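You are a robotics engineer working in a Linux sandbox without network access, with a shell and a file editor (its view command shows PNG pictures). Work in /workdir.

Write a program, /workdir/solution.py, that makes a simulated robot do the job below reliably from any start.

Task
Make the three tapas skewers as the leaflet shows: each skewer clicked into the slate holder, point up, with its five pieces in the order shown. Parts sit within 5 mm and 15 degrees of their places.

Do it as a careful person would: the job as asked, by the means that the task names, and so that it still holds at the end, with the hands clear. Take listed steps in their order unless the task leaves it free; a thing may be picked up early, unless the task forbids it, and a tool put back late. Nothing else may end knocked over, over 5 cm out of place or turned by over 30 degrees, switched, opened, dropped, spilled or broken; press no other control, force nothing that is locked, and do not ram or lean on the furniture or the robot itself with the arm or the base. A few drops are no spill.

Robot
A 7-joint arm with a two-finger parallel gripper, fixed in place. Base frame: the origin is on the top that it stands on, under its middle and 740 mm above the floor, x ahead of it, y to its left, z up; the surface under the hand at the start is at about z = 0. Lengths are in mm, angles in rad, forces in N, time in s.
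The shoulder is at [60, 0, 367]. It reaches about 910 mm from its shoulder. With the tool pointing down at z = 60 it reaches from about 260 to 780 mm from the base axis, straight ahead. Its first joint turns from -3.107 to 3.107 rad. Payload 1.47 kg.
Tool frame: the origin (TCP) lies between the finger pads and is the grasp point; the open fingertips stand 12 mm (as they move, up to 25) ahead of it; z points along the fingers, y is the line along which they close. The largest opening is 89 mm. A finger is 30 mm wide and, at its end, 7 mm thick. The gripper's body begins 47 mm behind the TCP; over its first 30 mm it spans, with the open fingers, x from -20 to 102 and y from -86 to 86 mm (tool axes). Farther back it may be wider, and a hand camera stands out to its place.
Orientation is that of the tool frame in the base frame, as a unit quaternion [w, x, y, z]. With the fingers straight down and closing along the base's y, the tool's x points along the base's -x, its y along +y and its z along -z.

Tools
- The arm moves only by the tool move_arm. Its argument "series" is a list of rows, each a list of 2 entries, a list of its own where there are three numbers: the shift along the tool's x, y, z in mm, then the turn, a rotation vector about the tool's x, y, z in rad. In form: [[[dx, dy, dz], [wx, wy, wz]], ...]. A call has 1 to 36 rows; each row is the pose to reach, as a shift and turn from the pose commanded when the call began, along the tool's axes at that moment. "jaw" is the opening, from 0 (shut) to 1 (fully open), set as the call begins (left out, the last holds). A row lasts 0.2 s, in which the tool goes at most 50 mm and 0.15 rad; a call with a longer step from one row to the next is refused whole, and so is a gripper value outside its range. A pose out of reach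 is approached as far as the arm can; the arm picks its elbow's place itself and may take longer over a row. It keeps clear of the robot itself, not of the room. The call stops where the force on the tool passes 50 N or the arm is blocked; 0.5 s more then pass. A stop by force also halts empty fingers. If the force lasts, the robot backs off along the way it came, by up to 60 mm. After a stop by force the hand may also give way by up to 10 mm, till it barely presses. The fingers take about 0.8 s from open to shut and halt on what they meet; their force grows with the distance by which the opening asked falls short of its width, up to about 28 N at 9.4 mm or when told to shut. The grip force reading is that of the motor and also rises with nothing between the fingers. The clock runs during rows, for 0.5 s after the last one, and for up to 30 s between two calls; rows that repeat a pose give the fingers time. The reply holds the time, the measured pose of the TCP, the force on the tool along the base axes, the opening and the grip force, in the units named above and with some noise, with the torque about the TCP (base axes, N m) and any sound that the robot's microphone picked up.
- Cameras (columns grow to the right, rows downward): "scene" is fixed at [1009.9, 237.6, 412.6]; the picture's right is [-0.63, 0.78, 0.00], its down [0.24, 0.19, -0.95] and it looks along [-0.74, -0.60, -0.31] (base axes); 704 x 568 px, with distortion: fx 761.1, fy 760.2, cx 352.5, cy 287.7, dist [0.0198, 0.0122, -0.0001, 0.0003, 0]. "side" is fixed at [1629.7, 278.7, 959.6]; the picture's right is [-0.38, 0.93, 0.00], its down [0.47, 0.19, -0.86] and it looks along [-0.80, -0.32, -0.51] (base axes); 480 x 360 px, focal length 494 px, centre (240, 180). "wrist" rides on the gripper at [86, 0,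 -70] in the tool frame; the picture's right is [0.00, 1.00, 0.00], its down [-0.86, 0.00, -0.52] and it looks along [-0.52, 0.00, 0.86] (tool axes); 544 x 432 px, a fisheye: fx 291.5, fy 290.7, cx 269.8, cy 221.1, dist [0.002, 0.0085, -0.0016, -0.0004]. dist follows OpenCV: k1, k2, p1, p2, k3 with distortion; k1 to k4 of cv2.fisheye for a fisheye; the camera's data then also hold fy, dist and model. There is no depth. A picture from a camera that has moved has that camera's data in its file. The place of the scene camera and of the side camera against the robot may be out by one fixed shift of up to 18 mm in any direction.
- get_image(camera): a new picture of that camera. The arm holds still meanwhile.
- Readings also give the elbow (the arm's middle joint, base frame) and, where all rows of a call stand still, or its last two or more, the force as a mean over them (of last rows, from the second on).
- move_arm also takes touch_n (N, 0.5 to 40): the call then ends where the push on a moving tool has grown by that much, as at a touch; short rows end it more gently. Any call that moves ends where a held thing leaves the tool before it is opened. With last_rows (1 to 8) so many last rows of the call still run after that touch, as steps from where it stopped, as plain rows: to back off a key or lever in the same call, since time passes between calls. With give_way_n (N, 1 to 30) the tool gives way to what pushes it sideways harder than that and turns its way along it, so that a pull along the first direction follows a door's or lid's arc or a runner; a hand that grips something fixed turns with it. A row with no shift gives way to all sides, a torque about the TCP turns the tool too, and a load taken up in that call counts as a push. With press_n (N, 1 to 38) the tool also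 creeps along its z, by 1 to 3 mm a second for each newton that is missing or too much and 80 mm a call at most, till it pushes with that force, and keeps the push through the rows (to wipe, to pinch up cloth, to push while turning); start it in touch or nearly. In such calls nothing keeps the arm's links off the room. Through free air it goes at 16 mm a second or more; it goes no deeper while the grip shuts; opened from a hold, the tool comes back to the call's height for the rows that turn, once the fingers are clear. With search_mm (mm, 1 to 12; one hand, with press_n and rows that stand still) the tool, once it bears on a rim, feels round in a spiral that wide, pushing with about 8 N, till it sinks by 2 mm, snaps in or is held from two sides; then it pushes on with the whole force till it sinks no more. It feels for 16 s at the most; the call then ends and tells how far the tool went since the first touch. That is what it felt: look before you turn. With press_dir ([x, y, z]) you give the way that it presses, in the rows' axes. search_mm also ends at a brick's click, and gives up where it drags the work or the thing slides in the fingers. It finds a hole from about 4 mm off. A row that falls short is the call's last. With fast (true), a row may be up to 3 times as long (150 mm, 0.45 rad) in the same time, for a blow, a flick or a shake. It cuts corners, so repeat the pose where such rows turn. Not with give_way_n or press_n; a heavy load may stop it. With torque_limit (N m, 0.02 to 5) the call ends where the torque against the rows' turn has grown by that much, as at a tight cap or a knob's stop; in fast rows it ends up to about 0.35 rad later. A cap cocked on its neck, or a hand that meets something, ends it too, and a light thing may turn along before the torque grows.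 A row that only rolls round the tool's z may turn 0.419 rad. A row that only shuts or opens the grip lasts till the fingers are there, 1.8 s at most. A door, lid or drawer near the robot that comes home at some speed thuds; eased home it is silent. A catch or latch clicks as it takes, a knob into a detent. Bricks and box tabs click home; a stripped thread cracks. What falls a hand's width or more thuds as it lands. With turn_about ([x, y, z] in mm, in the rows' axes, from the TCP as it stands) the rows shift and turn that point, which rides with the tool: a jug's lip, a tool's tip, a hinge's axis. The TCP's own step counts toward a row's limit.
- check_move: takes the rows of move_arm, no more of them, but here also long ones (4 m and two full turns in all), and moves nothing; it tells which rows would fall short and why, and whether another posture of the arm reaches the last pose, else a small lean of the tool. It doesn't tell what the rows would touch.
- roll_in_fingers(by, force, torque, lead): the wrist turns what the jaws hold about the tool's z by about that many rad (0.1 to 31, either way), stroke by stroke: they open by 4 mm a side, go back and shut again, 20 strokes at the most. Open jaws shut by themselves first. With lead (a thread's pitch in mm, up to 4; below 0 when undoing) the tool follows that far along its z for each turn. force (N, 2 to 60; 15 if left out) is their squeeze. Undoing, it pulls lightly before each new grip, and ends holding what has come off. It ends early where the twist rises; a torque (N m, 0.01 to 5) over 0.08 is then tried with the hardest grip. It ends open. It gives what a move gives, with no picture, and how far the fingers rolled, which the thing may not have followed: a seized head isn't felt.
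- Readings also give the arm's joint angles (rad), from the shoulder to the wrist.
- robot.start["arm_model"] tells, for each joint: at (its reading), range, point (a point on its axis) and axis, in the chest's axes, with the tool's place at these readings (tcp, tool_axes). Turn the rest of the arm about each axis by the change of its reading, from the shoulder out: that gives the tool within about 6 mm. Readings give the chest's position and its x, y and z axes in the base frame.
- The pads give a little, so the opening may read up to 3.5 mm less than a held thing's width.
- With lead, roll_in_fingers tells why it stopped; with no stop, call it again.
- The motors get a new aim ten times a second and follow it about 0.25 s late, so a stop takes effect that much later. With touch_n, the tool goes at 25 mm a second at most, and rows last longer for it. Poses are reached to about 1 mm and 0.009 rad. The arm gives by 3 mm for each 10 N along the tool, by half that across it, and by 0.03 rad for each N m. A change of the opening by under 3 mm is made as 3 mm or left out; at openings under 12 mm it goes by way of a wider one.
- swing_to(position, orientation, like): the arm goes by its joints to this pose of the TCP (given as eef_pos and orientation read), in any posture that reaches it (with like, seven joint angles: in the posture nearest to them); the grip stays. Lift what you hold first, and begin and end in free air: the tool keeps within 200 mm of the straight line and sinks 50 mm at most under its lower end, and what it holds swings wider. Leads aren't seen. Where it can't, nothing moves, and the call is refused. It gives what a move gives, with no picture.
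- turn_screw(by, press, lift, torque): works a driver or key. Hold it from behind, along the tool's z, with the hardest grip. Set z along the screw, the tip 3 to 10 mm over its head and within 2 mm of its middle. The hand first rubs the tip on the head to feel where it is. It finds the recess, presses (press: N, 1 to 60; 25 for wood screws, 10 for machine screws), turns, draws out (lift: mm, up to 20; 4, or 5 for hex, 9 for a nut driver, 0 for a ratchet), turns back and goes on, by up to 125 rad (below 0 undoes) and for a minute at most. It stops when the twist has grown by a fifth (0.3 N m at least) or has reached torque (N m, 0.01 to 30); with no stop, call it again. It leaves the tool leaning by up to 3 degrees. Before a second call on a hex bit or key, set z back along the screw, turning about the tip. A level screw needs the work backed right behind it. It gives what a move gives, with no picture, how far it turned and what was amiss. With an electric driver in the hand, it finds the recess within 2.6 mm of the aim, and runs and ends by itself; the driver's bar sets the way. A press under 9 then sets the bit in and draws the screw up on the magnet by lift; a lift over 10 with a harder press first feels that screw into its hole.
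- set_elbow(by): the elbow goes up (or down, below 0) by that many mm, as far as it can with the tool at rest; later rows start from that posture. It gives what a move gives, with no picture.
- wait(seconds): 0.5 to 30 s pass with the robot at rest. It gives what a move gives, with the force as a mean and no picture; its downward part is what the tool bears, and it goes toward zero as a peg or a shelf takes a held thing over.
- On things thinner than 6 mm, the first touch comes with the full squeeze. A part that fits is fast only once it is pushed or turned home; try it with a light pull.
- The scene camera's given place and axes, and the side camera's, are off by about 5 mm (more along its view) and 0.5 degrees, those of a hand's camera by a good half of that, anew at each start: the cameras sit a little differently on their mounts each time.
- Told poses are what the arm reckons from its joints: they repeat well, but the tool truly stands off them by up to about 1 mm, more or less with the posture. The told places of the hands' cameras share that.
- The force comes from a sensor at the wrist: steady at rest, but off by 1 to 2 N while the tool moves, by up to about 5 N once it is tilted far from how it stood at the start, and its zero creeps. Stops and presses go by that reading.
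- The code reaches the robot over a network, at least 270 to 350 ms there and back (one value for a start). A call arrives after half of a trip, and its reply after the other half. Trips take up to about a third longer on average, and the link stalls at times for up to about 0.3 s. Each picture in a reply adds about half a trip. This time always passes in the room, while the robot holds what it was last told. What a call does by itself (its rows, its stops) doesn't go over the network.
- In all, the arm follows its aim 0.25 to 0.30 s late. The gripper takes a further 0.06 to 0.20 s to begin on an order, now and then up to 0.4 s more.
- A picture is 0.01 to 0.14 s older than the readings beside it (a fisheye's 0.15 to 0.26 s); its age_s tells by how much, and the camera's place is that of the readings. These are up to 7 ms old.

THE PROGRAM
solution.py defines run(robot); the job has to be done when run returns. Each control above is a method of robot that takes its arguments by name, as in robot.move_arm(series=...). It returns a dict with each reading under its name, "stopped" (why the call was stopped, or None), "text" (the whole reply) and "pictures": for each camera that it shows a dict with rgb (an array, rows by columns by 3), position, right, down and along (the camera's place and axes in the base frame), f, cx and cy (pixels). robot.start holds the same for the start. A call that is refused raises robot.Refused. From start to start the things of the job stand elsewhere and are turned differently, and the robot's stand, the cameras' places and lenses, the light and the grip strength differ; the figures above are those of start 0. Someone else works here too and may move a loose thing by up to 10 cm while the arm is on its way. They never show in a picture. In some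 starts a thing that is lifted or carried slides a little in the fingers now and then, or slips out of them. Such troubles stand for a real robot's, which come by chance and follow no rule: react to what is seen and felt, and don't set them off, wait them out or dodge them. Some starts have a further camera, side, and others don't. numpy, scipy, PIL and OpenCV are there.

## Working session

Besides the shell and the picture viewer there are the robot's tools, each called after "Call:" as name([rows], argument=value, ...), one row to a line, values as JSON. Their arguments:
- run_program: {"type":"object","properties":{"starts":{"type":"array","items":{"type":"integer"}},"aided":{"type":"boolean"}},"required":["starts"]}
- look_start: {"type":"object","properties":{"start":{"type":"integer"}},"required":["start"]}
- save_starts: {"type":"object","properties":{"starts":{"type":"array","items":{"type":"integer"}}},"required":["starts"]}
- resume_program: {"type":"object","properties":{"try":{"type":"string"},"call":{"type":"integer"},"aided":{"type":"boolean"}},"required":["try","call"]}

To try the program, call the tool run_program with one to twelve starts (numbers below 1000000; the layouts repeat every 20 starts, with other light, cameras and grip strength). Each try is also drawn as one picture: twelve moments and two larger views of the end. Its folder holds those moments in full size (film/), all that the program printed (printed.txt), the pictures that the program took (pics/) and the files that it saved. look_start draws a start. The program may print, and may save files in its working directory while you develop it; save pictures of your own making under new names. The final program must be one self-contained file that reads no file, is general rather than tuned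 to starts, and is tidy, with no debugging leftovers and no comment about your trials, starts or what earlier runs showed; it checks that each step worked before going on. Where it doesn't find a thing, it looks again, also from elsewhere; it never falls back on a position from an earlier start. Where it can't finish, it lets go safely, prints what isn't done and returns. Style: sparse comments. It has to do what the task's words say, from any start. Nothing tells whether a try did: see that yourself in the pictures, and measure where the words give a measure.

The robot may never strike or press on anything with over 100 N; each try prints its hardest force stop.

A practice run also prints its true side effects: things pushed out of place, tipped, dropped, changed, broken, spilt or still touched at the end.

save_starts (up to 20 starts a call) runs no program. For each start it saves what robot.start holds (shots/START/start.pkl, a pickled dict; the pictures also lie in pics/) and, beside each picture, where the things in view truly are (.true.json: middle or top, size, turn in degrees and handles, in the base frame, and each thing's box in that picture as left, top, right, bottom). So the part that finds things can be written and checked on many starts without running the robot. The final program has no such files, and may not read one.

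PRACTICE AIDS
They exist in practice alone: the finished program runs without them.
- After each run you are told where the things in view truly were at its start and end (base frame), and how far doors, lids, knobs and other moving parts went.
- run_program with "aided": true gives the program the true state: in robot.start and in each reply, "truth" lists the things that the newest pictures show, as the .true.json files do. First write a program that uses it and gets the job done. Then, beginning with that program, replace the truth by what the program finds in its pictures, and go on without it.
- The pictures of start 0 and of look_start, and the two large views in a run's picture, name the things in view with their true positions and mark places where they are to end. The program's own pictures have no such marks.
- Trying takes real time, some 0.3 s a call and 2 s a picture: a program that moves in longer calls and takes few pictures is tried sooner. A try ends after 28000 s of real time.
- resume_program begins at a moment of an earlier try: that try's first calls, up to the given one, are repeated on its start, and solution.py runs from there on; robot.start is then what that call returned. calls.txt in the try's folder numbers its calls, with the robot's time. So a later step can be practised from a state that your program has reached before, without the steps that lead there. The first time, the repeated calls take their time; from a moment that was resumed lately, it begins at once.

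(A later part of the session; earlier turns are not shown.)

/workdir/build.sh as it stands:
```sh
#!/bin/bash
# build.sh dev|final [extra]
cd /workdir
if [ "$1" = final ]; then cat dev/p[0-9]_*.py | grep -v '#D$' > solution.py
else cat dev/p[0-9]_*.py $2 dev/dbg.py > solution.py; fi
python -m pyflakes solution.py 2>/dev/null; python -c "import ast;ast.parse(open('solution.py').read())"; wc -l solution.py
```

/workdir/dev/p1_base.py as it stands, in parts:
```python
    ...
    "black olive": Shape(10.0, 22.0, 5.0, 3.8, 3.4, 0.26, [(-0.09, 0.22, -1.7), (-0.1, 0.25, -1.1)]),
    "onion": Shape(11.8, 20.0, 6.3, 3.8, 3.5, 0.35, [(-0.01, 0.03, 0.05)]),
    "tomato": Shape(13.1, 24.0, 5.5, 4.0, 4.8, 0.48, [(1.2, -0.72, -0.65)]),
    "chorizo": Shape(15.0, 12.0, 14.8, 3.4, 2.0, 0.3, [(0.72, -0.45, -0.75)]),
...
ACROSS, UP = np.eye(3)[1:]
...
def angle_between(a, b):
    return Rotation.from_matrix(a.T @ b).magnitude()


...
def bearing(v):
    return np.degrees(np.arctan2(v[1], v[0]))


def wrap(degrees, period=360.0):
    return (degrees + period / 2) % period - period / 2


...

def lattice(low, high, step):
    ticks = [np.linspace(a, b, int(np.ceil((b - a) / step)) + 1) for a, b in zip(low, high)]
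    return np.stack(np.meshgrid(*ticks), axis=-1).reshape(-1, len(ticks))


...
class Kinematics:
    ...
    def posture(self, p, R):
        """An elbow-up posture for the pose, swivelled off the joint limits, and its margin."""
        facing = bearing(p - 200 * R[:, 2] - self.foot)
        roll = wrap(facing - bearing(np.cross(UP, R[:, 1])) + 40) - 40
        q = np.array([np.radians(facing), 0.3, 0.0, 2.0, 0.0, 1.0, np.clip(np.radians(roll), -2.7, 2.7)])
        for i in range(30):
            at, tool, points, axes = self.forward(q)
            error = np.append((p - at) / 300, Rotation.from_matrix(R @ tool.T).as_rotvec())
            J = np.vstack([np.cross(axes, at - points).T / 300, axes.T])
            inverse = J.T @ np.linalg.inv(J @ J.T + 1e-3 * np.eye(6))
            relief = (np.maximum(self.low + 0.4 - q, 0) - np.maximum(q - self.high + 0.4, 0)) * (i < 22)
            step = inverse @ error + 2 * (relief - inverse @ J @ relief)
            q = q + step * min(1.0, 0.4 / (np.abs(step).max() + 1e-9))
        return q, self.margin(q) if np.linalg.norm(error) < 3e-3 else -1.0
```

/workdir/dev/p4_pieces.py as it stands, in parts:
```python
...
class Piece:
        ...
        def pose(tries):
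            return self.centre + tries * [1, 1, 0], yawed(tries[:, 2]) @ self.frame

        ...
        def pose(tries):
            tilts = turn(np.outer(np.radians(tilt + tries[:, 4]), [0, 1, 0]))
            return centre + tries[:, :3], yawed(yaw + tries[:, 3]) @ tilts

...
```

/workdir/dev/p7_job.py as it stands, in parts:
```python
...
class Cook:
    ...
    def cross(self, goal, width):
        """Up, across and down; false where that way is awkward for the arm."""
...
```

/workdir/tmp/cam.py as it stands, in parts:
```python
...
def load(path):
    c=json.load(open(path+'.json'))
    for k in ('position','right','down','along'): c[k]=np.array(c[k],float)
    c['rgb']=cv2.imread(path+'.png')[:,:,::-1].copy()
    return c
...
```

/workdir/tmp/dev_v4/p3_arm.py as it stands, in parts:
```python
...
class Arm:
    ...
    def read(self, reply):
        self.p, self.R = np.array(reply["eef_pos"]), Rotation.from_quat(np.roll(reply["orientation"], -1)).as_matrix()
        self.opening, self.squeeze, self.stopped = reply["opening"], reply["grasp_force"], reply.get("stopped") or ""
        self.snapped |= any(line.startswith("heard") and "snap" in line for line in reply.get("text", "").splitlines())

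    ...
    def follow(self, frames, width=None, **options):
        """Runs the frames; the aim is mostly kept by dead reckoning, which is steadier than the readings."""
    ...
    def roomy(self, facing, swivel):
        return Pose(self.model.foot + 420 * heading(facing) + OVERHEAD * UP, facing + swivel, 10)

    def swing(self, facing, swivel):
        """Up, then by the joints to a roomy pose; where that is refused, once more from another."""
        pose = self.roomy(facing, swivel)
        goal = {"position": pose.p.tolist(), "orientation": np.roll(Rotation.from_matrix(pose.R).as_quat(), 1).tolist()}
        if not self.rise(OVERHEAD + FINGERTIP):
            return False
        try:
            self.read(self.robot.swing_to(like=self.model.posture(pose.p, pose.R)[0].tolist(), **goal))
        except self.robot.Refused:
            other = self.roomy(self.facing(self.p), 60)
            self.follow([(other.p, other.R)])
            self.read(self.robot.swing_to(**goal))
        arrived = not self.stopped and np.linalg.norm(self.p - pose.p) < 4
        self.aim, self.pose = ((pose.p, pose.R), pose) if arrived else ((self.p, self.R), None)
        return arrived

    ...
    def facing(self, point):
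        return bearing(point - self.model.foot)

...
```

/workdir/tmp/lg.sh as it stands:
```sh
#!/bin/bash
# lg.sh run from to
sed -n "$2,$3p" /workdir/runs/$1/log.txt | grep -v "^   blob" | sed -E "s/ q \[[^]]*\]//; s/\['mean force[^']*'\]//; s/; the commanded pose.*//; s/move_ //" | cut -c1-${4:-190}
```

```bash
cd /workdir && sed -i 's/Shape(11.8, 20.0, 6.3, 3.8, 3.5, 0.35/Shape(11.8, 20.0, 6.3, 3.8, 3.5, 0.3/; s/Shape(13.1, 24.0, 5.5, 4.0, 4.8, 0.48/Shape(13.1, 24.0, 5.5, 4.0, 4.8, 0.42/' dev/p1_base.py && tmp/lg.sh 028_start11 750 780 260; grep -n "^world" runs/028_start11/log.txt | tail -1 | cut -c1-600;  tmp/lg.sh 028_start11 815 850 200
```

```text
431 swing 0  t 930.8 p [-154.9, -361.5, 357.1] F [0.3, 0.6, 0.2] o 32.4 0.0  
432 13 {'jaw': 0.4} t 934.2 p [-45.3, -184.4, 80.7] F [0.2, 0.5, 0.3] o 36.4 0.2  
433 pic 105 wrist
seen cheese [ -46.9 -180.7   12.4] [0.78, 0.65, 0.56, 0.51]
434 2  t 936.2 p [-45.4, -186.1, 65.8] F [0.1, 0.6, 0.4] o 36.4 0.0  
435 7 {'touch_n': 3} t 938.4 p [-45.5, -186.1, 35.3] F [0.0, 0.3, 0.3] o 36.4 0.1  
## between cheese
436 pic 106 wrist
seen [ -46.9 -180.4   12.4] [0.56, 0.63, 0.49, 1.95]
437 2 {'jaw': 0.2} t 940.7 p [-45.5, -185.9, 35.4] F [0.1, 0.5, 0.4] o 20.0 5.8  
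438 2 {'jaw': 0.2} t 942.0 p [-45.5, -185.9, 35.4] F [0.2, 0.3, 0.7] o 20.0 6.0  
## hover cheese 1
swinging
439 8  t 944.8 p [-45.8, -185.1, 354.8] F [-0.1, 0.3, 0.4] o 20.0 6.0  
REFUSED swing_to it found no way there; nothing moved
440 21  t 947.4 p [-75.5, -236.7, 356.2] F [0.3, 0.6, 0.4] o 20.0 6.1  ['out of reach, approached as far as the arm can: row 7 (row 7: joint 1, 7 at its end (1 is at the shoulder); short by 9.0 mm and 0.122 rad)']
441 swing 0  t 953.0 p [196.7, -370.0, 364.9] F [0.2, 0.3, 0.0] o 17.2 0.0 the held thing left the tool
MISHAP the held thing left the tool
## aside cheese [ 500.7 -189.9   12.4] 80 38
swinging
442 swing 0  t 955.7 p [444.6, -168.6, 357.5] F [0.3, 0.7, 0.3] o 17.2 0.0  
443 10  t 959.4 p [499.2, -195.6, 75.1] F [0.2, 0.4, 0.1] o 17.2 0.2  
444 pic 107 wrist
in hand [ 5.9 -0.1  0. ] [-0.98, 0.24, 0.02, 10.25]
MISHAP the cheese has slipped
445 7  t 962.1 p [499.1, -195.6, 355.6] F [0.0, 0.5, 0.0] o 17.2 0.0  
446 2 {'jaw': 1.0} t 964.1 p [499.5, -195.7, 355.5] F [0.1, 0.7, 0.1] o 88.8 0.1  
## search -24.00239274635772
447 swing 0  t 965.6 p [444.1, -171.6, 357.4] F [0.3, 0.7, -0.1] o 88.8 0.1  
448 pic 108 wrist
## survey (0, -40)
811:world 5 [('tomato', [426.0, -287.0, 16.0]), ('black olive', [426.0, -211.0, 15.0]), ('green olive', [559.0, -300.0, 17.0]), ('cheese', [181.0, -362.0, 8.0]), ('green olive', [208.0, -408.0, 13.0])] {0: ['gherkin', 'onion', 'tomato', 'black olive'], 1: ['chorizo', 'cheese', 'green olive'], 2: ['chorizo', 'onion', 'gherkin']}
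464 10 {'jaw': 0.31} t 1007.9 p [185.5, -362.1, 82.7] F [0.2, 1.0, 0.2] o 27.6 0.1  
465 pic 116 wrist
seen cheese [ 181.  -364.2    8. ] [0.63, 0.51, 0.58, 0.64]
466 2  t 1010.0 p [185.8, -364.6, 67.3] F [0.3, 0.7, 0.5] o 27.6 0.0  
467 7 {'touch_n': 3} t 1012.2 p [185.7, -364.8, 38.0] F [0.4, 0.8, 0.6] o 27.6 0.0  
## between cheese
468 pic 117 wrist
seen [ 180.7 -364.     8. ] [0.29, 0.38, 0.46, 2.17]
469 2 {'jaw': 0.2} t 1014.2 p [185.7, -364.7, 38.1] F [0.5, 0.8, 0.6] o 20.0 5.1  
470 2 {'jaw': 0.2} t 1015.4 p [185.7, -364.7, 38.1] F [0.5, 0.9, 0.4] o 20.0 5.4  
## hover cheese 1
471 36  t 1024.1 p [206.9, -306.8, 354.4] F [0.4, 1.0, -0.4] o 20.0 4.8  
472 17  t 1028.3 p [226.0, -286.3, 230.1] F [0.3, 0.8, 0.1] o 20.0 5.3  
473 pic 118 wrist
drift [[-1.3, 0.1, 0.0], [-1.5, 0.1, 0.0], [-1.6, 0.1, 0.0]]
in hand [ 0.3 -0.1  0. ] [0.19, 0.42, 0.33, 2.87]
474 2  t 1030.0 p [223.3, -286.1, 232.4] F [0.4, 0.7, -0.3] o 20.0 5.8  
475 18 {'touch_n': 2.5} t 1034.5 p [223.9, -285.2, 147.7] F [0.6, 0.6, 0.2] o 20.0 5.5  
down [-1.6  0.9  1.7]
476 2 {'jaw': 0.36} t 1035.9 p [224.3, -285.1, 147.8] F [0.4, 0.7, -0.1] o 32.4 0.1  
477 3  t 1037.4 p [224.4, -285.7, 218.7] F [0.4, 0.6, -0.1] o 32.4 0.0  
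## check cheese 1
478 pic 119 wrist
on skewer [-1.7  0.3  0. ] 0 [0.66, 0.59, 0.43, 0.61]
grasp [ 558.6 -299.9   17. ] 90 38 2.5 14.0
## look green olive
479 15 {'jaw': 0.43} t 1042.2 p [559.1, -305.0, 79.9] F [0.1, 0.7, 0.1] o 37.6 0.0  
480 pic 120 wrist
seen green olive [ 557.9 -300.    17. ] [0.68, 0.6, 0.54, 0.88]
481 2  t 1044.1 p [557.9, -305.8, 65.1] F [0.1, 0.8, 0.3] o 37.6 0.1  
482 7 {'touch_n': 3} t 1046.3 p [558.2, -304.8, 35.0] F [0.1, 0.5, 0.1] o 37.6 0.1  
## between green olive
483 pic 121 wrist
seen [ 558.9 -300.9   17. ] [0.68, 0.6, 0.57, 0.95]
484 2 {'jaw': 0.21} t 1048.4 p [558.2, -304.9, 35.3] F [0.0, 0.6, 0.2] o 21.2 6.3  
485 2 {'jaw': 0.21} t 1049.7 p [558.2, -304.9, 35.3] F [0.1, 0.6, 0.1] o 21.2 6.7  
```

```bash
cd /workdir && sed -n 735,770p runs/028_start11/log.txt | sed -E "s/ F \[[^]]*\]//; s/\['mean force[^']*'\]//" | cut -c1-200; grep -c swinging runs/028_start11/log.txt runs/028_start12/log.txt; grep -n "out of reach\|REFUSED" runs/028_start1[12]/log.txt | sed -E "s/ F \[[^]]*\]//" | cut -c1-330; cat tmp/moves.py | head -30
```

```text
424 pic 103 wrist
drift [[-1.5, 0.1, 0.0], [-1.5, 0.0, 0.0], [-1.5, -0.1, 0.0]]
in hand [ 0.4 -0.2  0. ] [0.3, 0.46, 0.31, 2.3]
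425 move_ 2  t 914.3 p [294.0, -286.9, 225.1] o 18.4 5.4 q [-0.9  0.3 -0.1  2.   0.3  1.5 -2.8]  
426 move_ 17 {'touch_n': 2.5} t 918.6 p [293.7, -285.7, 148.1] o 18.4 5.6 q [-0.9  0.4 -0.1  2.1  0.4  1.3 -2.9]  
down [-1.7  0.2  2.4]
427 move_ 2 {'jaw': 0.36} t 920.2 p [293.7, -285.7, 148.2] o 32.4 0.1 q [-0.9  0.4 -0.1  2.1  0.4  1.3 -2.9]  
428 move_ 3  t 921.7 p [294.2, -285.5, 218.8] o 32.4 0.2 q [-0.9  0.3 -0.1  2.   0.3  1.4 -2.8]  
## check black olive 0
429 pic 104 wrist
on skewer [-1.9  0.9  0. ] 0 [0.45, 0.52, 0.4, 1.78]
grasp [ -47.3 -179.9   12.4] -252 36 2.5 -0.4
## look cheese
swinging
430 move_ 4  t 924.2 p [293.7, -285.1, 354.8] o 32.4 0.0 q [-0.9  0.1 -0.2  1.9  0.3  1.8 -2.7]  
431 swing 0  t 930.8 p [-154.9, -361.5, 357.1] o 32.4 0.0 q [-1.9 -0.1 -0.1  2.1 -0.2  1.3  2.2]  
432 move_ 13 {'jaw': 0.4} t 934.2 p [-45.3, -184.4, 80.7] o 36.4 0.2 q [-1.8  0.3  0.   2.7 -0.4  0.9  3. ]  
433 pic 105 wrist
seen cheese [ -46.9 -180.7   12.4] [0.78, 0.65, 0.56, 0.51]
434 move_ 2  t 936.2 p [-45.4, -186.1, 65.8] o 36.4 0.0 q [-1.9  0.3  0.1  2.6 -0.5  0.8  3. ]  
435 move_ 7 {'touch_n': 3} t 938.4 p [-45.5, -186.1, 35.3] o 36.4 0.1 q [-1.8  0.4 -0.   2.6 -0.5  0.7  3.1]  
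## between cheese
436 pic 106 wrist
seen [ -46.9 -180.4   12.4] [0.56, 0.63, 0.49, 1.95]
437 move_ 2 {'jaw': 0.2} t 940.7 p [-45.5, -185.9, 35.4] o 20.0 5.8 q [-1.8  0.4 -0.   2.6 -0.5  0.7  3.1]  
438 move_ 2 {'jaw': 0.2} t 942.0 p [-45.5, -185.9, 35.4] o 20.0 6.0 q [-1.8  0.4 -0.   2.6 -0.5  0.7  3.1]  
## hover cheese 1
swinging
439 move_ 8  t 944.8 p [-45.8, -185.1, 354.8] o 20.0 6.0 q [-1.8 -0.4  0.   2.4 -0.3  1.8  2.7]  
REFUSED swing_to it found no way there; nothing moved
440 move_ 21  t 947.4 p [-75.5, -236.7, 356.2] o 20.0 6.1 q [-3.1 -0.3  0.9  2.2  0.1  1.7  3.1]  ['out of reach, approached as far as the arm can: row 7 (row 7: joint 1, 7 at its end (1 is at the sho
441 swing 0  t 953.0 p [196.7, -370.0, 364.9] o 17.2 0.0 q [-1.2 -0.3 -0.2  2.3  0.2  1.2 -1.4] the held thing left the tool; the commanded pose is now the measured one ['heard: thud', 'stopped: the h
MISHAP the held thing left the tool
## aside cheese [ 500.7 -189.9   12.4] 80 38
swinging
442 swing 0  t 955.7 p [444.6, -168.6, 357.5] o 17.2 0.0 q [-0.5 -0.1  0.   2.1  0.2  1.2 -2. ]  
runs/028_start11/log.txt:6
runs/028_start12/log.txt:3
runs/028_start11/log.txt:764:REFUSED swing_to it found no way there; nothing moved
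runs/028_start11/log.txt:765:440 move_ 21  t 947.4 p [-75.5, -236.7, 356.2] o 20.0 6.1 q [-3.1 -0.3  0.9  2.2  0.1  1.7  3.1]  ['out of reach, approached as far as the arm can: row 7 (row 7: joint 1, 7 at its end (1 is at the shoulder); short by 9.0 mm and 0.122 rad)']
runs/028_start11/log.txt:929:534 move_ 6 {'jaw': 0.47} t 1162.2 p [425.0, -291.7, 233.9] o 42.4 0.1 q [ 2.1 -1.2 -2.6  0.8 -3.1 -1.6  0.9]  ['out of reach, approached as far as the arm can: row 1 (row 1: joint 5, 6 at its end (1 is at the shoulder); short by 1.0 mm and 0.087 rad)']
runs/028_start11/log.txt:931:535 move_ 3  t 1163.3 p [423.7, -290.1, 242.8] o 42.4 0.0 q [ 2.1 -1.1 -2.6  0.8 -3.1 -1.7  0.9]  ['out of reach, approached as far as the arm can: row 1 (row 1: joint 5, 6 at its end (1 is at the shoulder); short by 31.0 mm and 0.0 rad)']
import pickle,sys,numpy as np
for run in sys.argv[1:]:
    M=pickle.load(open(f'runs/{run}/meta.pkl','rb')); last=None
    print(run)
    seen=[]
    for i,m in enumerate(M):
        for t in m['truth'] or []:
            c=np.array(t['centre'])
            if c[2]<50 and not any(n==t['name'] and np.linalg.norm(c-o)<3 for n,o in seen):
                seen.append((t['name'],c))
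                if i>8: print('  ',i,m['tag'],'|',t['name'],c,t['tilt'])
```

```bash
cd /workdir && sed -n 910,945p runs/028_start11/log.txt | sed -E "s/ F \[[^]]*\]//; s/\['mean force[^']*'\]//" | cut -c1-160; python - <<'E'
import pickle,numpy as np
s=pickle.load(open('shots/11/start.pkl','rb')); m=s['arm_model']; print(np.round(m['range'],2).tolist(), np.round(m['point'],0).tolist(), s['chest position'])
E
```

```text
   fit tomato [ 424.7 -288.7   16.2] [ 62.8  77.  -11.2] [0.7, 0.74, 0.24, 1.02]
   fit chorizo [ 425.1 -287.5   10. ] [  0.   0. 100.] [0.18, 0.51, 0.22, 3.38]
## rearrange tomato -129 -12 65 2.4
521 move_ 5  t 1119.8 p [507.1, -377.5, 234.3] o 88.8 0.1 q [-1.   0.9  0.1  1.   0.4  1.7 -2.3]  
522 move_ 36 {'jaw': 0.47} t 1128.7 p [417.1, -298.0, 79.9] o 42.0 0.1 q [-0.5  0.5 -0.2  2.2  0.6  0.6  1. ]  
523 move_ 1 {'jaw': 0.47} t 1129.7 p [416.8, -298.1, 80.2] o 42.0 0.0 q [-0.5  0.5 -0.2  2.2  0.6  0.6  1. ]  
524 move_ 2  t 1131.0 p [416.9, -298.5, 65.7] o 42.0 0.1 q [-0.5  0.5 -0.2  2.2  0.7  0.5  0.9]  
525 move_ 8 {'touch_n': 3} t 1133.4 p [417.4, -298.1, 35.8] o 42.0 0.0 q [-0.5  0.6 -0.2  2.2  0.7  0.5  0.9]  
526 move_ 2 {'jaw': 0.24} t 1135.0 p [417.4, -298.0, 35.9] o 23.6 5.6 q [-0.5  0.6 -0.2  2.2  0.7  0.5  0.9]  
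527 move_ 2 {'jaw': 0.24} t 1136.3 p [417.4, -298.0, 35.9] o 23.6 5.8 q [-0.5  0.6 -0.2  2.2  0.7  0.5  0.9]  
## aside tomato [ 425.6 -287.8   16. ] -160 65
528 move_ 4  t 1138.3 p [416.5, -298.7, 60.6] o 23.6 5.9 q [-0.5  0.5 -0.2  2.2  0.7  0.5  0.9]  
529 move_ 22  t 1143.6 p [440.6, -282.6, 71.4] o 23.6 6.0 q [-0.1  1.2 -0.4  1.2 -0.3  1.7  2.5]  
530 move_ 24 {'touch_n': 2} t 1148.8 p [441.4, -282.4, 33.9] o 23.6 5.8 q [-0.1  1.3 -0.4  1.2 -0.3  1.6  2.5] stopped in row 22: the force on the tool changed 
531 move_ 2 {'jaw': 0.43} t 1150.4 p [441.3, -282.4, 33.9] o 38.4 0.0 q [-0.1  1.3 -0.4  1.2 -0.3  1.6  2.5]  
grasp [ 425.6 -287.8   16. ] 90 42 2.5 14.0
## look tomato
532 move_ 6  t 1152.8 p [441.8, -281.5, 229.6] o 38.4 0.0 q [ 0.   0.9 -0.5  1.4 -0.4  1.8  2.4]  
533 move_ 36 {'jaw': 0.47} t 1161.2 p [425.3, -292.7, 233.6] o 42.4 0.0 q [ 2.1 -1.2 -2.6  0.8 -3.1 -1.6  0.9]  
534 move_ 6 {'jaw': 0.47} t 1162.2 p [425.0, -291.7, 233.9] o 42.4 0.1 q [ 2.1 -1.2 -2.6  0.8 -3.1 -1.6  0.9]  ['out of reach, approached as far as the arm can:
swinging
535 move_ 3  t 1163.3 p [423.7, -290.1, 242.8] o 42.4 0.0 q [ 2.1 -1.1 -2.6  0.8 -3.1 -1.7  0.9]  ['out of reach, approached as far as the arm can: row 1 (row 1
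536 swing 0  t 1169.4 p [390.1, -260.1, 357.3] o 42.4 0.0 q [-0.7 -0.1 -0.   2.1  0.1  1.3 -2.2]  
537 move_ 11 {'jaw': 0.47} t 1172.4 p [425.6, -292.0, 80.5] o 42.4 0.0 q [-0.9  0.8  0.   1.7  0.4  1.2 -2.7]  
538 pic 133 wrist
seen tomato [ 427.9 -287.6   16. ] [0.75, 0.73, 0.57, 1.46]
539 move_ 2  t 1174.4 p [428.2, -292.9, 65.3] o 42.4 0.0 q [-0.9  0.8  0.   1.7  0.4  1.2 -2.7]  
540 move_ 7 {'touch_n': 3} t 1176.6 p [428.0, -292.7, 35.6] o 42.4 0.0 q [-0.9  0.9  0.   1.7  0.4  1.2 -2.7]  
## between tomato
541 pic 134 wrist
seen [ 428.4 -287.9   16. ] [0.66, 0.69, 0.59, 1.97]
542 move_ 2 {'jaw': 0.24} t 1178.7 p [427.9, -292.7, 35.8] o 25.2 8.9 q [-0.9  0.9  0.   1.7  0.4  1.2 -2.7]  
543 move_ 2 {'jaw': 0.24} t 1180.0 p [427.9, -292.7, 35.8] o 25.2 8.8 q [-0.9  0.9  0.   1.7  0.4  1.2 -2.7]  
## hover tomato 1
544 move_ 13  t 1183.4 p [225.6, -286.3, 229.6] o 25.2 9.1 q [-1.   0.2 -0.2  2.1  0.2  1.5 -2.9]  
545 pic 135 wrist
[[-3.05, 3.05], [-2.02, 2.06], [-3.05, 3.05], [-0.05, 3.16], [-3.05, 3.05], [-1.66, 3.11], [-3.05, 3.05]] [[60.0, 0.0, 0.0], [60.0, 0.0, 0.0], [64.0, -4.0, 293.0], [98.0, -44.0, 292.0], [315.0, -298.0, 184.0], [315.0, -298.0, 184.0], [364.0, -356.0, 86.0]] [0.0, -0.0, 366.9]
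```

```bash
cd /workdir && python - <<'E'
p='dev/p3_arm.py'; s=open(p).read()
s=s.replace('''            other = self.roomy(self.facing(self.p), 60)
            self.follow([(other.p, other.R)])
''','''            here = self.facing(self.p)
            other = self.roomy(here, np.clip(swivel_of(self.R, here), -100, 100))
            self.follow([(other.p, other.R)])
''')
open(p,'w').write(s)
p='dev/p1_base.py'; s=open(p).read()
s=s.replace('''def lattice(low''','''def swivel_of(R, facing):
    """The tool's azimuth against the way the arm faces, counted so that the wrist does not pass its stop."""
    return wrap(bearing(np.cross(UP, R[:, 1])) - facing - 40) + 40


def lattice(low''')
s=s.replace('''        roll = wrap(facing - bearing(np.cross(UP, R[:, 1])) + 40) - 40
        q = np.array([np.radians(facing), 0.3, 0.0, 2.0, 0.0, 1.0, np.clip(np.radians(roll), -2.7, 2.7)])
''','''        roll = np.clip(-np.radians(swivel_of(R, facing)), -2.7, 2.7)
        q = np.array([np.radians(facing), 0.3, 0.0, 2.0, 0.0, 1.0, roll])
''')
open(p,'w').write(s)
E
sed -n '/def swing/,/return arrived/p' dev/p3_arm.py; ls runs/028_start11; ./build.sh dev
```

```text
    def swing(self, facing, swivel):
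        """Up, then by the joints to a roomy pose; where that is refused, once more from another."""
        pose = self.roomy(facing, swivel)
        goal = {"position": pose.p.tolist(), "orientation": np.roll(Rotation.from_matrix(pose.R).as_quat(), 1).tolist()}
        if not self.rise(OVERHEAD + FINGERTIP):
            return False
        try:
            self.read(self.robot.swing_to(like=self.model.posture(pose.p, pose.R)[0].tolist(), **goal))
        except self.robot.Refused:
            here = self.facing(self.p)
            other = self.roomy(here, np.clip(swivel_of(self.R, here), -100, 100))
            self.follow([(other.p, other.R)])
            self.read(self.robot.swing_to(**goal))
        arrived = not self.stopped and np.linalg.norm(self.p - pose.p) < 4
        self.aim, self.pose = ((pose.p, pose.R), pose) if arrived else ((self.p, self.R), None)
        return arrived
calls.txt
film
film.png
log.txt
meta.pkl
pics
printed.txt
solution.py
1468 solution.py
```

```bash
cd /workdir && python - <<'E'
p='dev/p3_arm.py'; s=open(p).read()
a=s.index("        try:\n            self.read(self.robot.swing_to(like"); b=s.index("        self.aim, self.pose = ((pose.p, pose.R), pose) if arrived")
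s=s[:a]+'''        like = {"like": self.model.posture(pose.p, pose.R)[0].tolist()}
        for options in (like, like, {}):
            try:
                self.read(self.robot.swing_to(**goal, **options))
                break
            except self.robot.Refused:
                here = self.facing(self.p)
                other = self.roomy(here, np.clip(swivel_of(self.R, here), -100, 100))
                self.follow([(other.p, other.R)])
        arrived = not self.stopped and np.linalg.norm(self.p - pose.p) < 4 and angle_between(self.R, pose.R) < 0.05
'''+s[b:]
s=s.replace("where that is refused, once more from another.","where that is refused, again from a nearer one.")
open(p,'w').write(s)
E
./build.sh dev
cat > tmp/sum.py <<'E'
import sys,re,glob,pickle,numpy as np
KN = {'gherkin chunk': 'gherkin', 'pearl onion': 'onion', 'cherry tomato': 'tomato', 'black olive': 'black olive', 'green olive': 'green olive', 'chorizo slice': 'chorizo', 'cheese cube': 'cheese'}
for run in sys.argv[1:]:
    L=open(run+'/log.txt').read()
    M=pickle.load(open(run+'/meta.pkl','rb'))
    print(run.split('/')[-1],'swings',L.count('swinging'),'refused',L.count('REFUSED'),'reach',L.count('out of reach'),'examine',L.count('## examine')//4,'rearr',L.count('## rearrange'),'taps',len(re.findall('^tap',L,re.M)),'surveys',len(re.findall('^cal',L,re.M)),'minmerit',min(float(l.split()[-1]) for l in L.split('\n') if l.startswith('grasp')), 'maxF', max(np.linalg.norm(eval(m)) for m in re.findall(r' F (\[[^\]]*\])',L)).round(), re.findall('MISHAP (.*)',L))
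E
```

```text
1470 solution.py
```

Call:
run_program(starts=[31,33,34,35,36,37], aided=true)

```text
start 31: the program ran to its end; ended at 688 s after 352 calls; force stops 0; side effects: none; picture: runs/029_start31/film.png
truly, at the start (base frame, mm): slate skewer holder middle [225.0, -280.0, 16.0], turned -180.0 degrees; gherkin chunk middle [61.0, -343.0, 12.0], turned -44.0 degrees; pearl onion middle [421.0, -172.0, 14.0], turned -180.0 degrees; cherry tomato middle [149.0, -395.0, 12.0], turned -21.0 degrees; black olive middle [423.0, -235.0, 15.0], turned -180.0 degrees; green olive middle [209.0, -408.0, 13.0], turned 73.0 degrees; chorizo slice middle [27.0, -245.0, 10.0], turned 180.0 degrees; cheese cube middle [21.0, -180.0, 12.0], turned 180.0 degrees; green olive middle [495.0, -300.0, 17.0], turned -163.0 degrees; cheese cube middle [-47.0, -180.0, 12.0], turned -163.0 degrees; cherry tomato middle [-40.0, -380.0, 16.0], turned -163.0 degrees; chorizo slice middle [-41.0, -245.0, 10.0], turned -163.0 degrees; pearl onion middle [489.0, -172.0, 14.0], turned -163.0 degrees; gherkin chunk middle [-39.0, -315.0, 12.0], turned -163.0 degrees; green olive middle [559.0, -300.0, 17.0], turned -146.0 degrees; black olive middle [497.0, -235.0, 15.0], turned -163.0 degrees
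truly, at the end (base frame, mm): slate skewer holder middle [225.0, -280.0, 16.0], turned -180.0 degrees; gherkin chunk middle [295.0, -281.0, 62.0], turned 23.0 degrees; pearl onion middle [156.0, -281.0, 76.0], turned -180.0 degrees; cherry tomato middle [225.0, -280.0, 136.0], turned 101.0 degrees; black olive middle [156.0, -280.0, 139.0], turned -180.0 degrees; green olive middle [295.0, -280.0, 149.0], turned -163.0 degrees; chorizo slice middle [225.0, -281.0, 60.0], turned -112.0 degrees; cheese cube middle [225.0, -281.0, 74.0], turned 179.0 degrees; green olive middle [156.0, -279.0, 115.0], turned -157.0 degrees; cheese cube middle [225.0, -280.0, 116.0], turned -180.0 degrees; cherry tomato middle [295.0, -279.0, 102.0], turned -150.0 degrees; chorizo slice middle [156.0, -280.0, 60.0], turned -78.0 degrees; pearl onion middle [295.0, -280.0, 80.0], turned -160.0 degrees; gherkin chunk middle [155.0, -281.0, 94.0], turned -94.0 degrees; green olive middle [225.0, -280.0, 95.0], turned -149.0 degrees; black olive middle [295.0, -280.0, 125.0], turned -158.0 degrees
Mishap: the chorizo has slipped
Mishap: stopped in row 4: the held thing left the tool

start 33: the program ran to its end; ended at 573 s after 295 calls; force stops 0; side effects: none; picture: runs/029_start33/film.png
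truly, at the start (base frame, mm): slate skewer holder middle [275.0, -280.0, 16.0], turned -180.0 degrees; gherkin chunk middle [87.0, -300.0, 12.0], turned -160.0 degrees; pearl onion middle [471.0, -172.0, 14.0], turned -180.0 degrees; cherry tomato middle [172.0, -395.0, 12.0], turned 97.0 degrees; black olive middle [473.0, -235.0, 15.0], turned -180.0 degrees; green olive middle [475.0, -300.0, 17.0], turned 180.0 degrees; chorizo slice middle [77.0, -245.0, 10.0], turned 180.0 degrees; cheese cube middle [71.0, -180.0, 12.0], turned 180.0 degrees; green olive middle [545.0, -300.0, 17.0], turned -163.0 degrees; cheese cube middle [3.0, -180.0, 12.0], turned -163.0 degrees; cherry tomato middle [10.0, -380.0, 16.0], turned -163.0 degrees; chorizo slice middle [9.0, -245.0, 10.0], turned -163.0 degrees; pearl onion middle [539.0, -172.0, 14.0], turned -163.0 degrees; gherkin chunk middle [11.0, -315.0, 12.0], turned -163.0 degrees; green olive middle [609.0, -300.0, 17.0], turned -146.0 degrees; black olive middle [547.0, -235.0, 15.0], turned -163.0 degrees
truly, at the end (base frame, mm): slate skewer holder middle [275.0, -280.0, 16.0], turned 180.0 degrees; gherkin chunk middle [345.0, -281.0, 62.0], turned -179.0 degrees; pearl onion middle [205.0, -280.0, 76.0], turned -180.0 degrees; cherry tomato middle [274.0, -280.0, 136.0], turned -144.0 degrees; black olive middle [206.0, -280.0, 139.0], turned -180.0 degrees; green olive middle [205.0, -280.0, 115.0], turned -180.0 degrees; chorizo slice middle [275.0, -281.0, 60.0], turned -117.0 degrees; cheese cube middle [275.0, -281.0, 74.0], turned 180.0 degrees; green olive middle [275.0, -279.0, 95.0], turned -157.0 degrees; cheese cube middle [275.0, -279.0, 116.0], turned 180.0 degrees; cherry tomato middle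 [345.0, -279.0, 102.0], turned 70.0 degrees; chorizo slice middle [204.0, -280.0, 60.0], turned -94.0 degrees; pearl onion middle [344.0, -281.0, 80.0], turned 175.0 degrees; gherkin chunk middle [205.0, -280.0, 94.0], turned -107.0 degrees; green olive middle [345.0, -280.0, 149.0], turned -136.0 degrees; black olive middle [344.0, -279.0, 125.0], turned -158.0 degrees

start 34: the program ran to its end; ended at 638 s after 319 calls; force stops 0; side effects: none; picture: runs/029_start34/film.png
truly, at the start (base frame, mm): slate skewer holder middle [275.0, -280.0, 16.0], turned 180.0 degrees; gherkin chunk middle [56.0, -361.0, 12.0], turned -75.0 degrees; pearl onion middle [471.0, -172.0, 14.0], turned 180.0 degrees; cherry tomato middle [230.0, -391.0, 12.0], turned -163.0 degrees; black olive middle [473.0, -235.0, 15.0], turned 180.0 degrees; green olive middle [284.0, -398.0, 13.0], turned -32.0 degrees; chorizo slice middle [77.0, -245.0, 10.0], turned 180.0 degrees; cheese cube middle [71.0, -180.0, 12.0], turned 180.0 degrees; green olive middle [545.0, -300.0, 17.0], turned -163.0 degrees; cheese cube middle [3.0, -180.0, 12.0], turned -163.0 degrees; cherry tomato middle [10.0, -380.0, 16.0], turned -163.0 degrees; chorizo slice middle [9.0, -245.0, 10.0], turned -163.0 degrees; pearl onion middle [539.0, -172.0, 14.0], turned -163.0 degrees; gherkin chunk middle [11.0, -315.0, 12.0], turned -163.0 degrees; green olive middle [609.0, -300.0, 17.0], turned -146.0 degrees; black olive middle [547.0, -235.0, 15.0], turned -163.0 degrees
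truly, at the end (base frame, mm): slate skewer holder middle [275.0, -280.0, 16.0], turned 180.0 degrees; gherkin chunk middle [345.0, -281.0, 62.0], turned -23.0 degrees; pearl onion middle [345.0, -281.0, 80.0], turned 180.0 degrees; cherry tomato middle [276.0, -279.0, 136.0], turned -68.0 degrees; black olive middle [345.0, -280.0, 125.0], turned 180.0 degrees; green olive middle [345.0, -280.0, 149.0], turned -143.0 degrees; chorizo slice middle [275.0, -281.0, 60.0], turned -126.0 degrees; cheese cube middle [275.0, -280.0, 74.0], turned -180.0 degrees; green olive middle [275.0, -279.0, 95.0], turned -157.0 degrees; cheese cube middle [275.0, -281.0, 116.0], turned 179.0 degrees; cherry tomato middle [345.0, -280.0, 102.0], turned -157.0 degrees; chorizo slice middle [205.0, -281.0, 60.0], turned -94.0 degrees; pearl onion middle [205.0, -281.0, 76.0], turned -157.0 degrees; gherkin chunk middle [205.0, -280.0, 94.0], turned -111.0 degrees; green olive middle [205.0, -279.0, 115.0], turned -136.0 degrees; black olive middle [205.0, -280.0, 139.0], turned -158.0 degrees
Mishap: the chorizo has slipped

start 35: the program ran to its end; ended at 593 s after 298 calls; force stops 0; side effects: none; picture: runs/029_start35/film.png
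truly, at the start (base frame, mm): slate skewer holder middle [325.0, -280.0, 16.0], turned 180.0 degrees; gherkin chunk middle [165.0, -290.0, 12.0], turned -13.0 degrees; pearl onion middle [521.0, -172.0, 14.0], turned 180.0 degrees; cherry tomato middle [167.0, -411.0, 16.0], turned -119.0 degrees; black olive middle [523.0, -235.0, 15.0], turned 180.0 degrees; green olive middle [310.0, -395.0, 13.0], turned 123.0 degrees; chorizo slice middle [127.0, -245.0, 10.0], turned 180.0 degrees; cheese cube middle [121.0, -180.0, 12.0], turned 180.0 degrees; green olive middle [595.0, -300.0, 17.0], turned -163.0 degrees; cheese cube middle [53.0, -180.0, 12.0], turned -163.0 degrees; cherry tomato middle [60.0, -380.0, 16.0], turned -163.0 degrees; chorizo slice middle [59.0, -245.0, 10.0], turned -163.0 degrees; pearl onion middle [589.0, -172.0, 14.0], turned -163.0 degrees; gherkin chunk middle [61.0, -315.0, 12.0], turned -163.0 degrees; green olive middle [659.0, -300.0, 17.0], turned -146.0 degrees; black olive middle [597.0, -235.0, 15.0], turned -163.0 degrees
truly, at the end (base frame, mm): slate skewer holder middle [325.0, -280.0, 16.0], turned -180.0 degrees; gherkin chunk middle [256.0, -280.0, 94.0], turned 59.0 degrees; pearl onion middle [255.0, -281.0, 76.0], turned -179.0 degrees; cherry tomato middle [326.0, -280.0, 136.0], turned 1.0 degrees; black olive middle [396.0, -280.0, 125.0], turned -180.0 degrees; green olive middle [396.0, -280.0, 149.0], turned 22.0 degrees; chorizo slice middle [326.0, -281.0, 60.0], turned -142.0 degrees; cheese cube middle [326.0, -281.0, 74.0], turned -180.0 degrees; green olive middle [325.0, -280.0, 95.0], turned -157.0 degrees; cheese cube middle [326.0, -281.0, 116.0], turned 180.0 degrees; cherry tomato middle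 [395.0, -281.0, 102.0], turned -157.0 degrees; chorizo slice middle [255.0, -280.0, 60.0], turned -107.0 degrees; pearl onion middle [396.0, -281.0, 80.0], turned -156.0 degrees; gherkin chunk middle [395.0, -281.0, 62.0], turned 159.0 degrees; green olive middle [256.0, -280.0, 115.0], turned -114.0 degrees; black olive middle [256.0, -280.0, 139.0], turned -157.0 degrees

start 36: the program ran to its end; ended at 767 s after 376 calls; force stops 0; side effects: bd chorizo1 broken; picture: runs/029_start36/film.png
truly, at the start (base frame, mm): slate skewer holder middle [225.0, -330.0, 16.0], turned 180.0 degrees; gherkin chunk middle [252.0, -442.0, 8.0], turned -96.0 degrees; pearl onion middle [421.0, -222.0, 14.0], turned 180.0 degrees; cherry tomato middle [21.0, -377.0, 16.0], turned -66.0 degrees; black olive middle [423.0, -285.0, 15.0], turned 180.0 degrees; green olive middle [425.0, -350.0, 17.0], turned 180.0 degrees; chorizo slice middle [27.0, -295.0, 10.0], turned 180.0 degrees; cheese cube middle [21.0, -230.0, 12.0], turned 180.0 degrees; green olive middle [495.0, -350.0, 17.0], turned -163.0 degrees; cheese cube middle [-47.0, -230.0, 12.0], turned -163.0 degrees; cherry tomato middle [-40.0, -430.0, 16.0], turned -163.0 degrees; chorizo slice middle [-41.0, -295.0, 10.0], turned -163.0 degrees; pearl onion middle [489.0, -222.0, 14.0], turned -163.0 degrees; gherkin chunk middle [-39.0, -365.0, 12.0], turned -163.0 degrees; green olive middle [559.0, -350.0, 17.0], turned -146.0 degrees; black olive middle [497.0, -285.0, 15.0], turned -163.0 degrees
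truly, at the end (base frame, mm): slate skewer holder middle [225.0, -330.0, 16.0], turned 180.0 degrees; gherkin chunk middle [155.0, -330.0, 94.0], turned -8.0 degrees; pearl onion middle [294.0, -331.0, 80.0], turned 177.0 degrees; cherry tomato middle [295.0, -330.0, 102.0], turned -67.0 degrees; black olive middle [294.0, -330.0, 125.0], turned 180.0 degrees; green olive middle [155.0, -330.0, 115.0], turned 180.0 degrees; chorizo slice middle [225.0, -331.0, 60.0], turned -115.0 degrees; cheese cube middle [225.0, -330.0, 116.0], turned -90.0 degrees; green olive middle [224.0, -330.0, 95.0], turned -157.0 degrees; cheese cube middle [224.0, -329.0, 74.0], turned -90.0 degrees; cherry tomato middle [224.0, -330.0, 136.0], turned -145.0 degrees; chorizo slice middle [155.0, -330.0, 60.0], turned -95.0 degrees; pearl onion middle [154.0, -330.0, 76.0], turned -158.0 degrees; gherkin chunk middle [296.0, -330.0, 62.0], turned -119.0 degrees; green olive middle [294.0, -330.0, 149.0], turned -136.0 degrees; black olive middle [154.0, -330.0, 139.0], turned -157.0 degrees
Mishap: the holder's dots are not seen well enough
Mishap: the chorizo has slipped
Mishap: the chorizo has slipped

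start 37: the program ran to its end; ended at 707 s after 343 calls; force stops 0; side effects: none; picture: runs/029_start37/film.png
truly, at the start (base frame, mm): slate skewer holder middle [325.0, -280.0, 16.0], turned 180.0 degrees; gherkin chunk middle [146.0, -333.0, 12.0], turned -112.0 degrees; pearl onion middle [521.0, -172.0, 14.0], turned 180.0 degrees; cherry tomato middle [256.0, -398.0, 12.0], turned -70.0 degrees; black olive middle [523.0, -235.0, 15.0], turned 180.0 degrees; green olive middle [352.0, -399.0, 13.0], turned 41.0 degrees; chorizo slice middle [127.0, -245.0, 10.0], turned 180.0 degrees; cheese cube middle [121.0, -180.0, 12.0], turned 180.0 degrees; green olive middle [595.0, -300.0, 17.0], turned -163.0 degrees; cheese cube middle [53.0, -180.0, 12.0], turned -163.0 degrees; cherry tomato middle [60.0, -380.0, 16.0], turned -163.0 degrees; chorizo slice middle [59.0, -245.0, 10.0], turned -163.0 degrees; pearl onion middle [589.0, -172.0, 14.0], turned -163.0 degrees; gherkin chunk middle [61.0, -315.0, 12.0], turned -163.0 degrees; green olive middle [659.0, -300.0, 17.0], turned -146.0 degrees; black olive middle [597.0, -235.0, 15.0], turned -163.0 degrees
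truly, at the end (base frame, mm): slate skewer holder middle [325.0, -280.0, 16.0], turned 180.0 degrees; gherkin chunk middle [396.0, -280.0, 62.0], turned -112.0 degrees; pearl onion middle [394.0, -280.0, 80.0], turned -176.0 degrees; cherry tomato middle [325.0, -279.0, 136.0], turned 35.0 degrees; black olive middle [395.0, -280.0, 125.0], turned -180.0 degrees; green olive middle [395.0, -279.0, 149.0], turned -67.0 degrees; chorizo slice middle [255.0, -280.0, 60.0], turned 18.0 degrees; cheese cube middle [325.0, -280.0, 74.0], turned 180.0 degrees; green olive middle [325.0, -279.0, 95.0], turned -157.0 degrees; cheese cube middle [325.0, -280.0, 116.0], turned 180.0 degrees; cherry tomato middle [394.0, -279.0, 102.0], turned -157.0 degrees; chorizo slice middle [324.0, -280.0, 60.0], turned -111.0 degrees; pearl onion middle [254.0, -280.0, 76.0], turned -158.0 degrees; gherkin chunk middle [256.0, -280.0, 94.0], turned -171.0 degrees; green olive middle [255.0, -280.0, 115.0], turned -113.0 degrees; black olive middle [255.0, -280.0, 139.0], turned -158.0 degrees
Mishap: stopped in row 12: the held thing left the tool
Mishap: the gherkin is gone from its place
```

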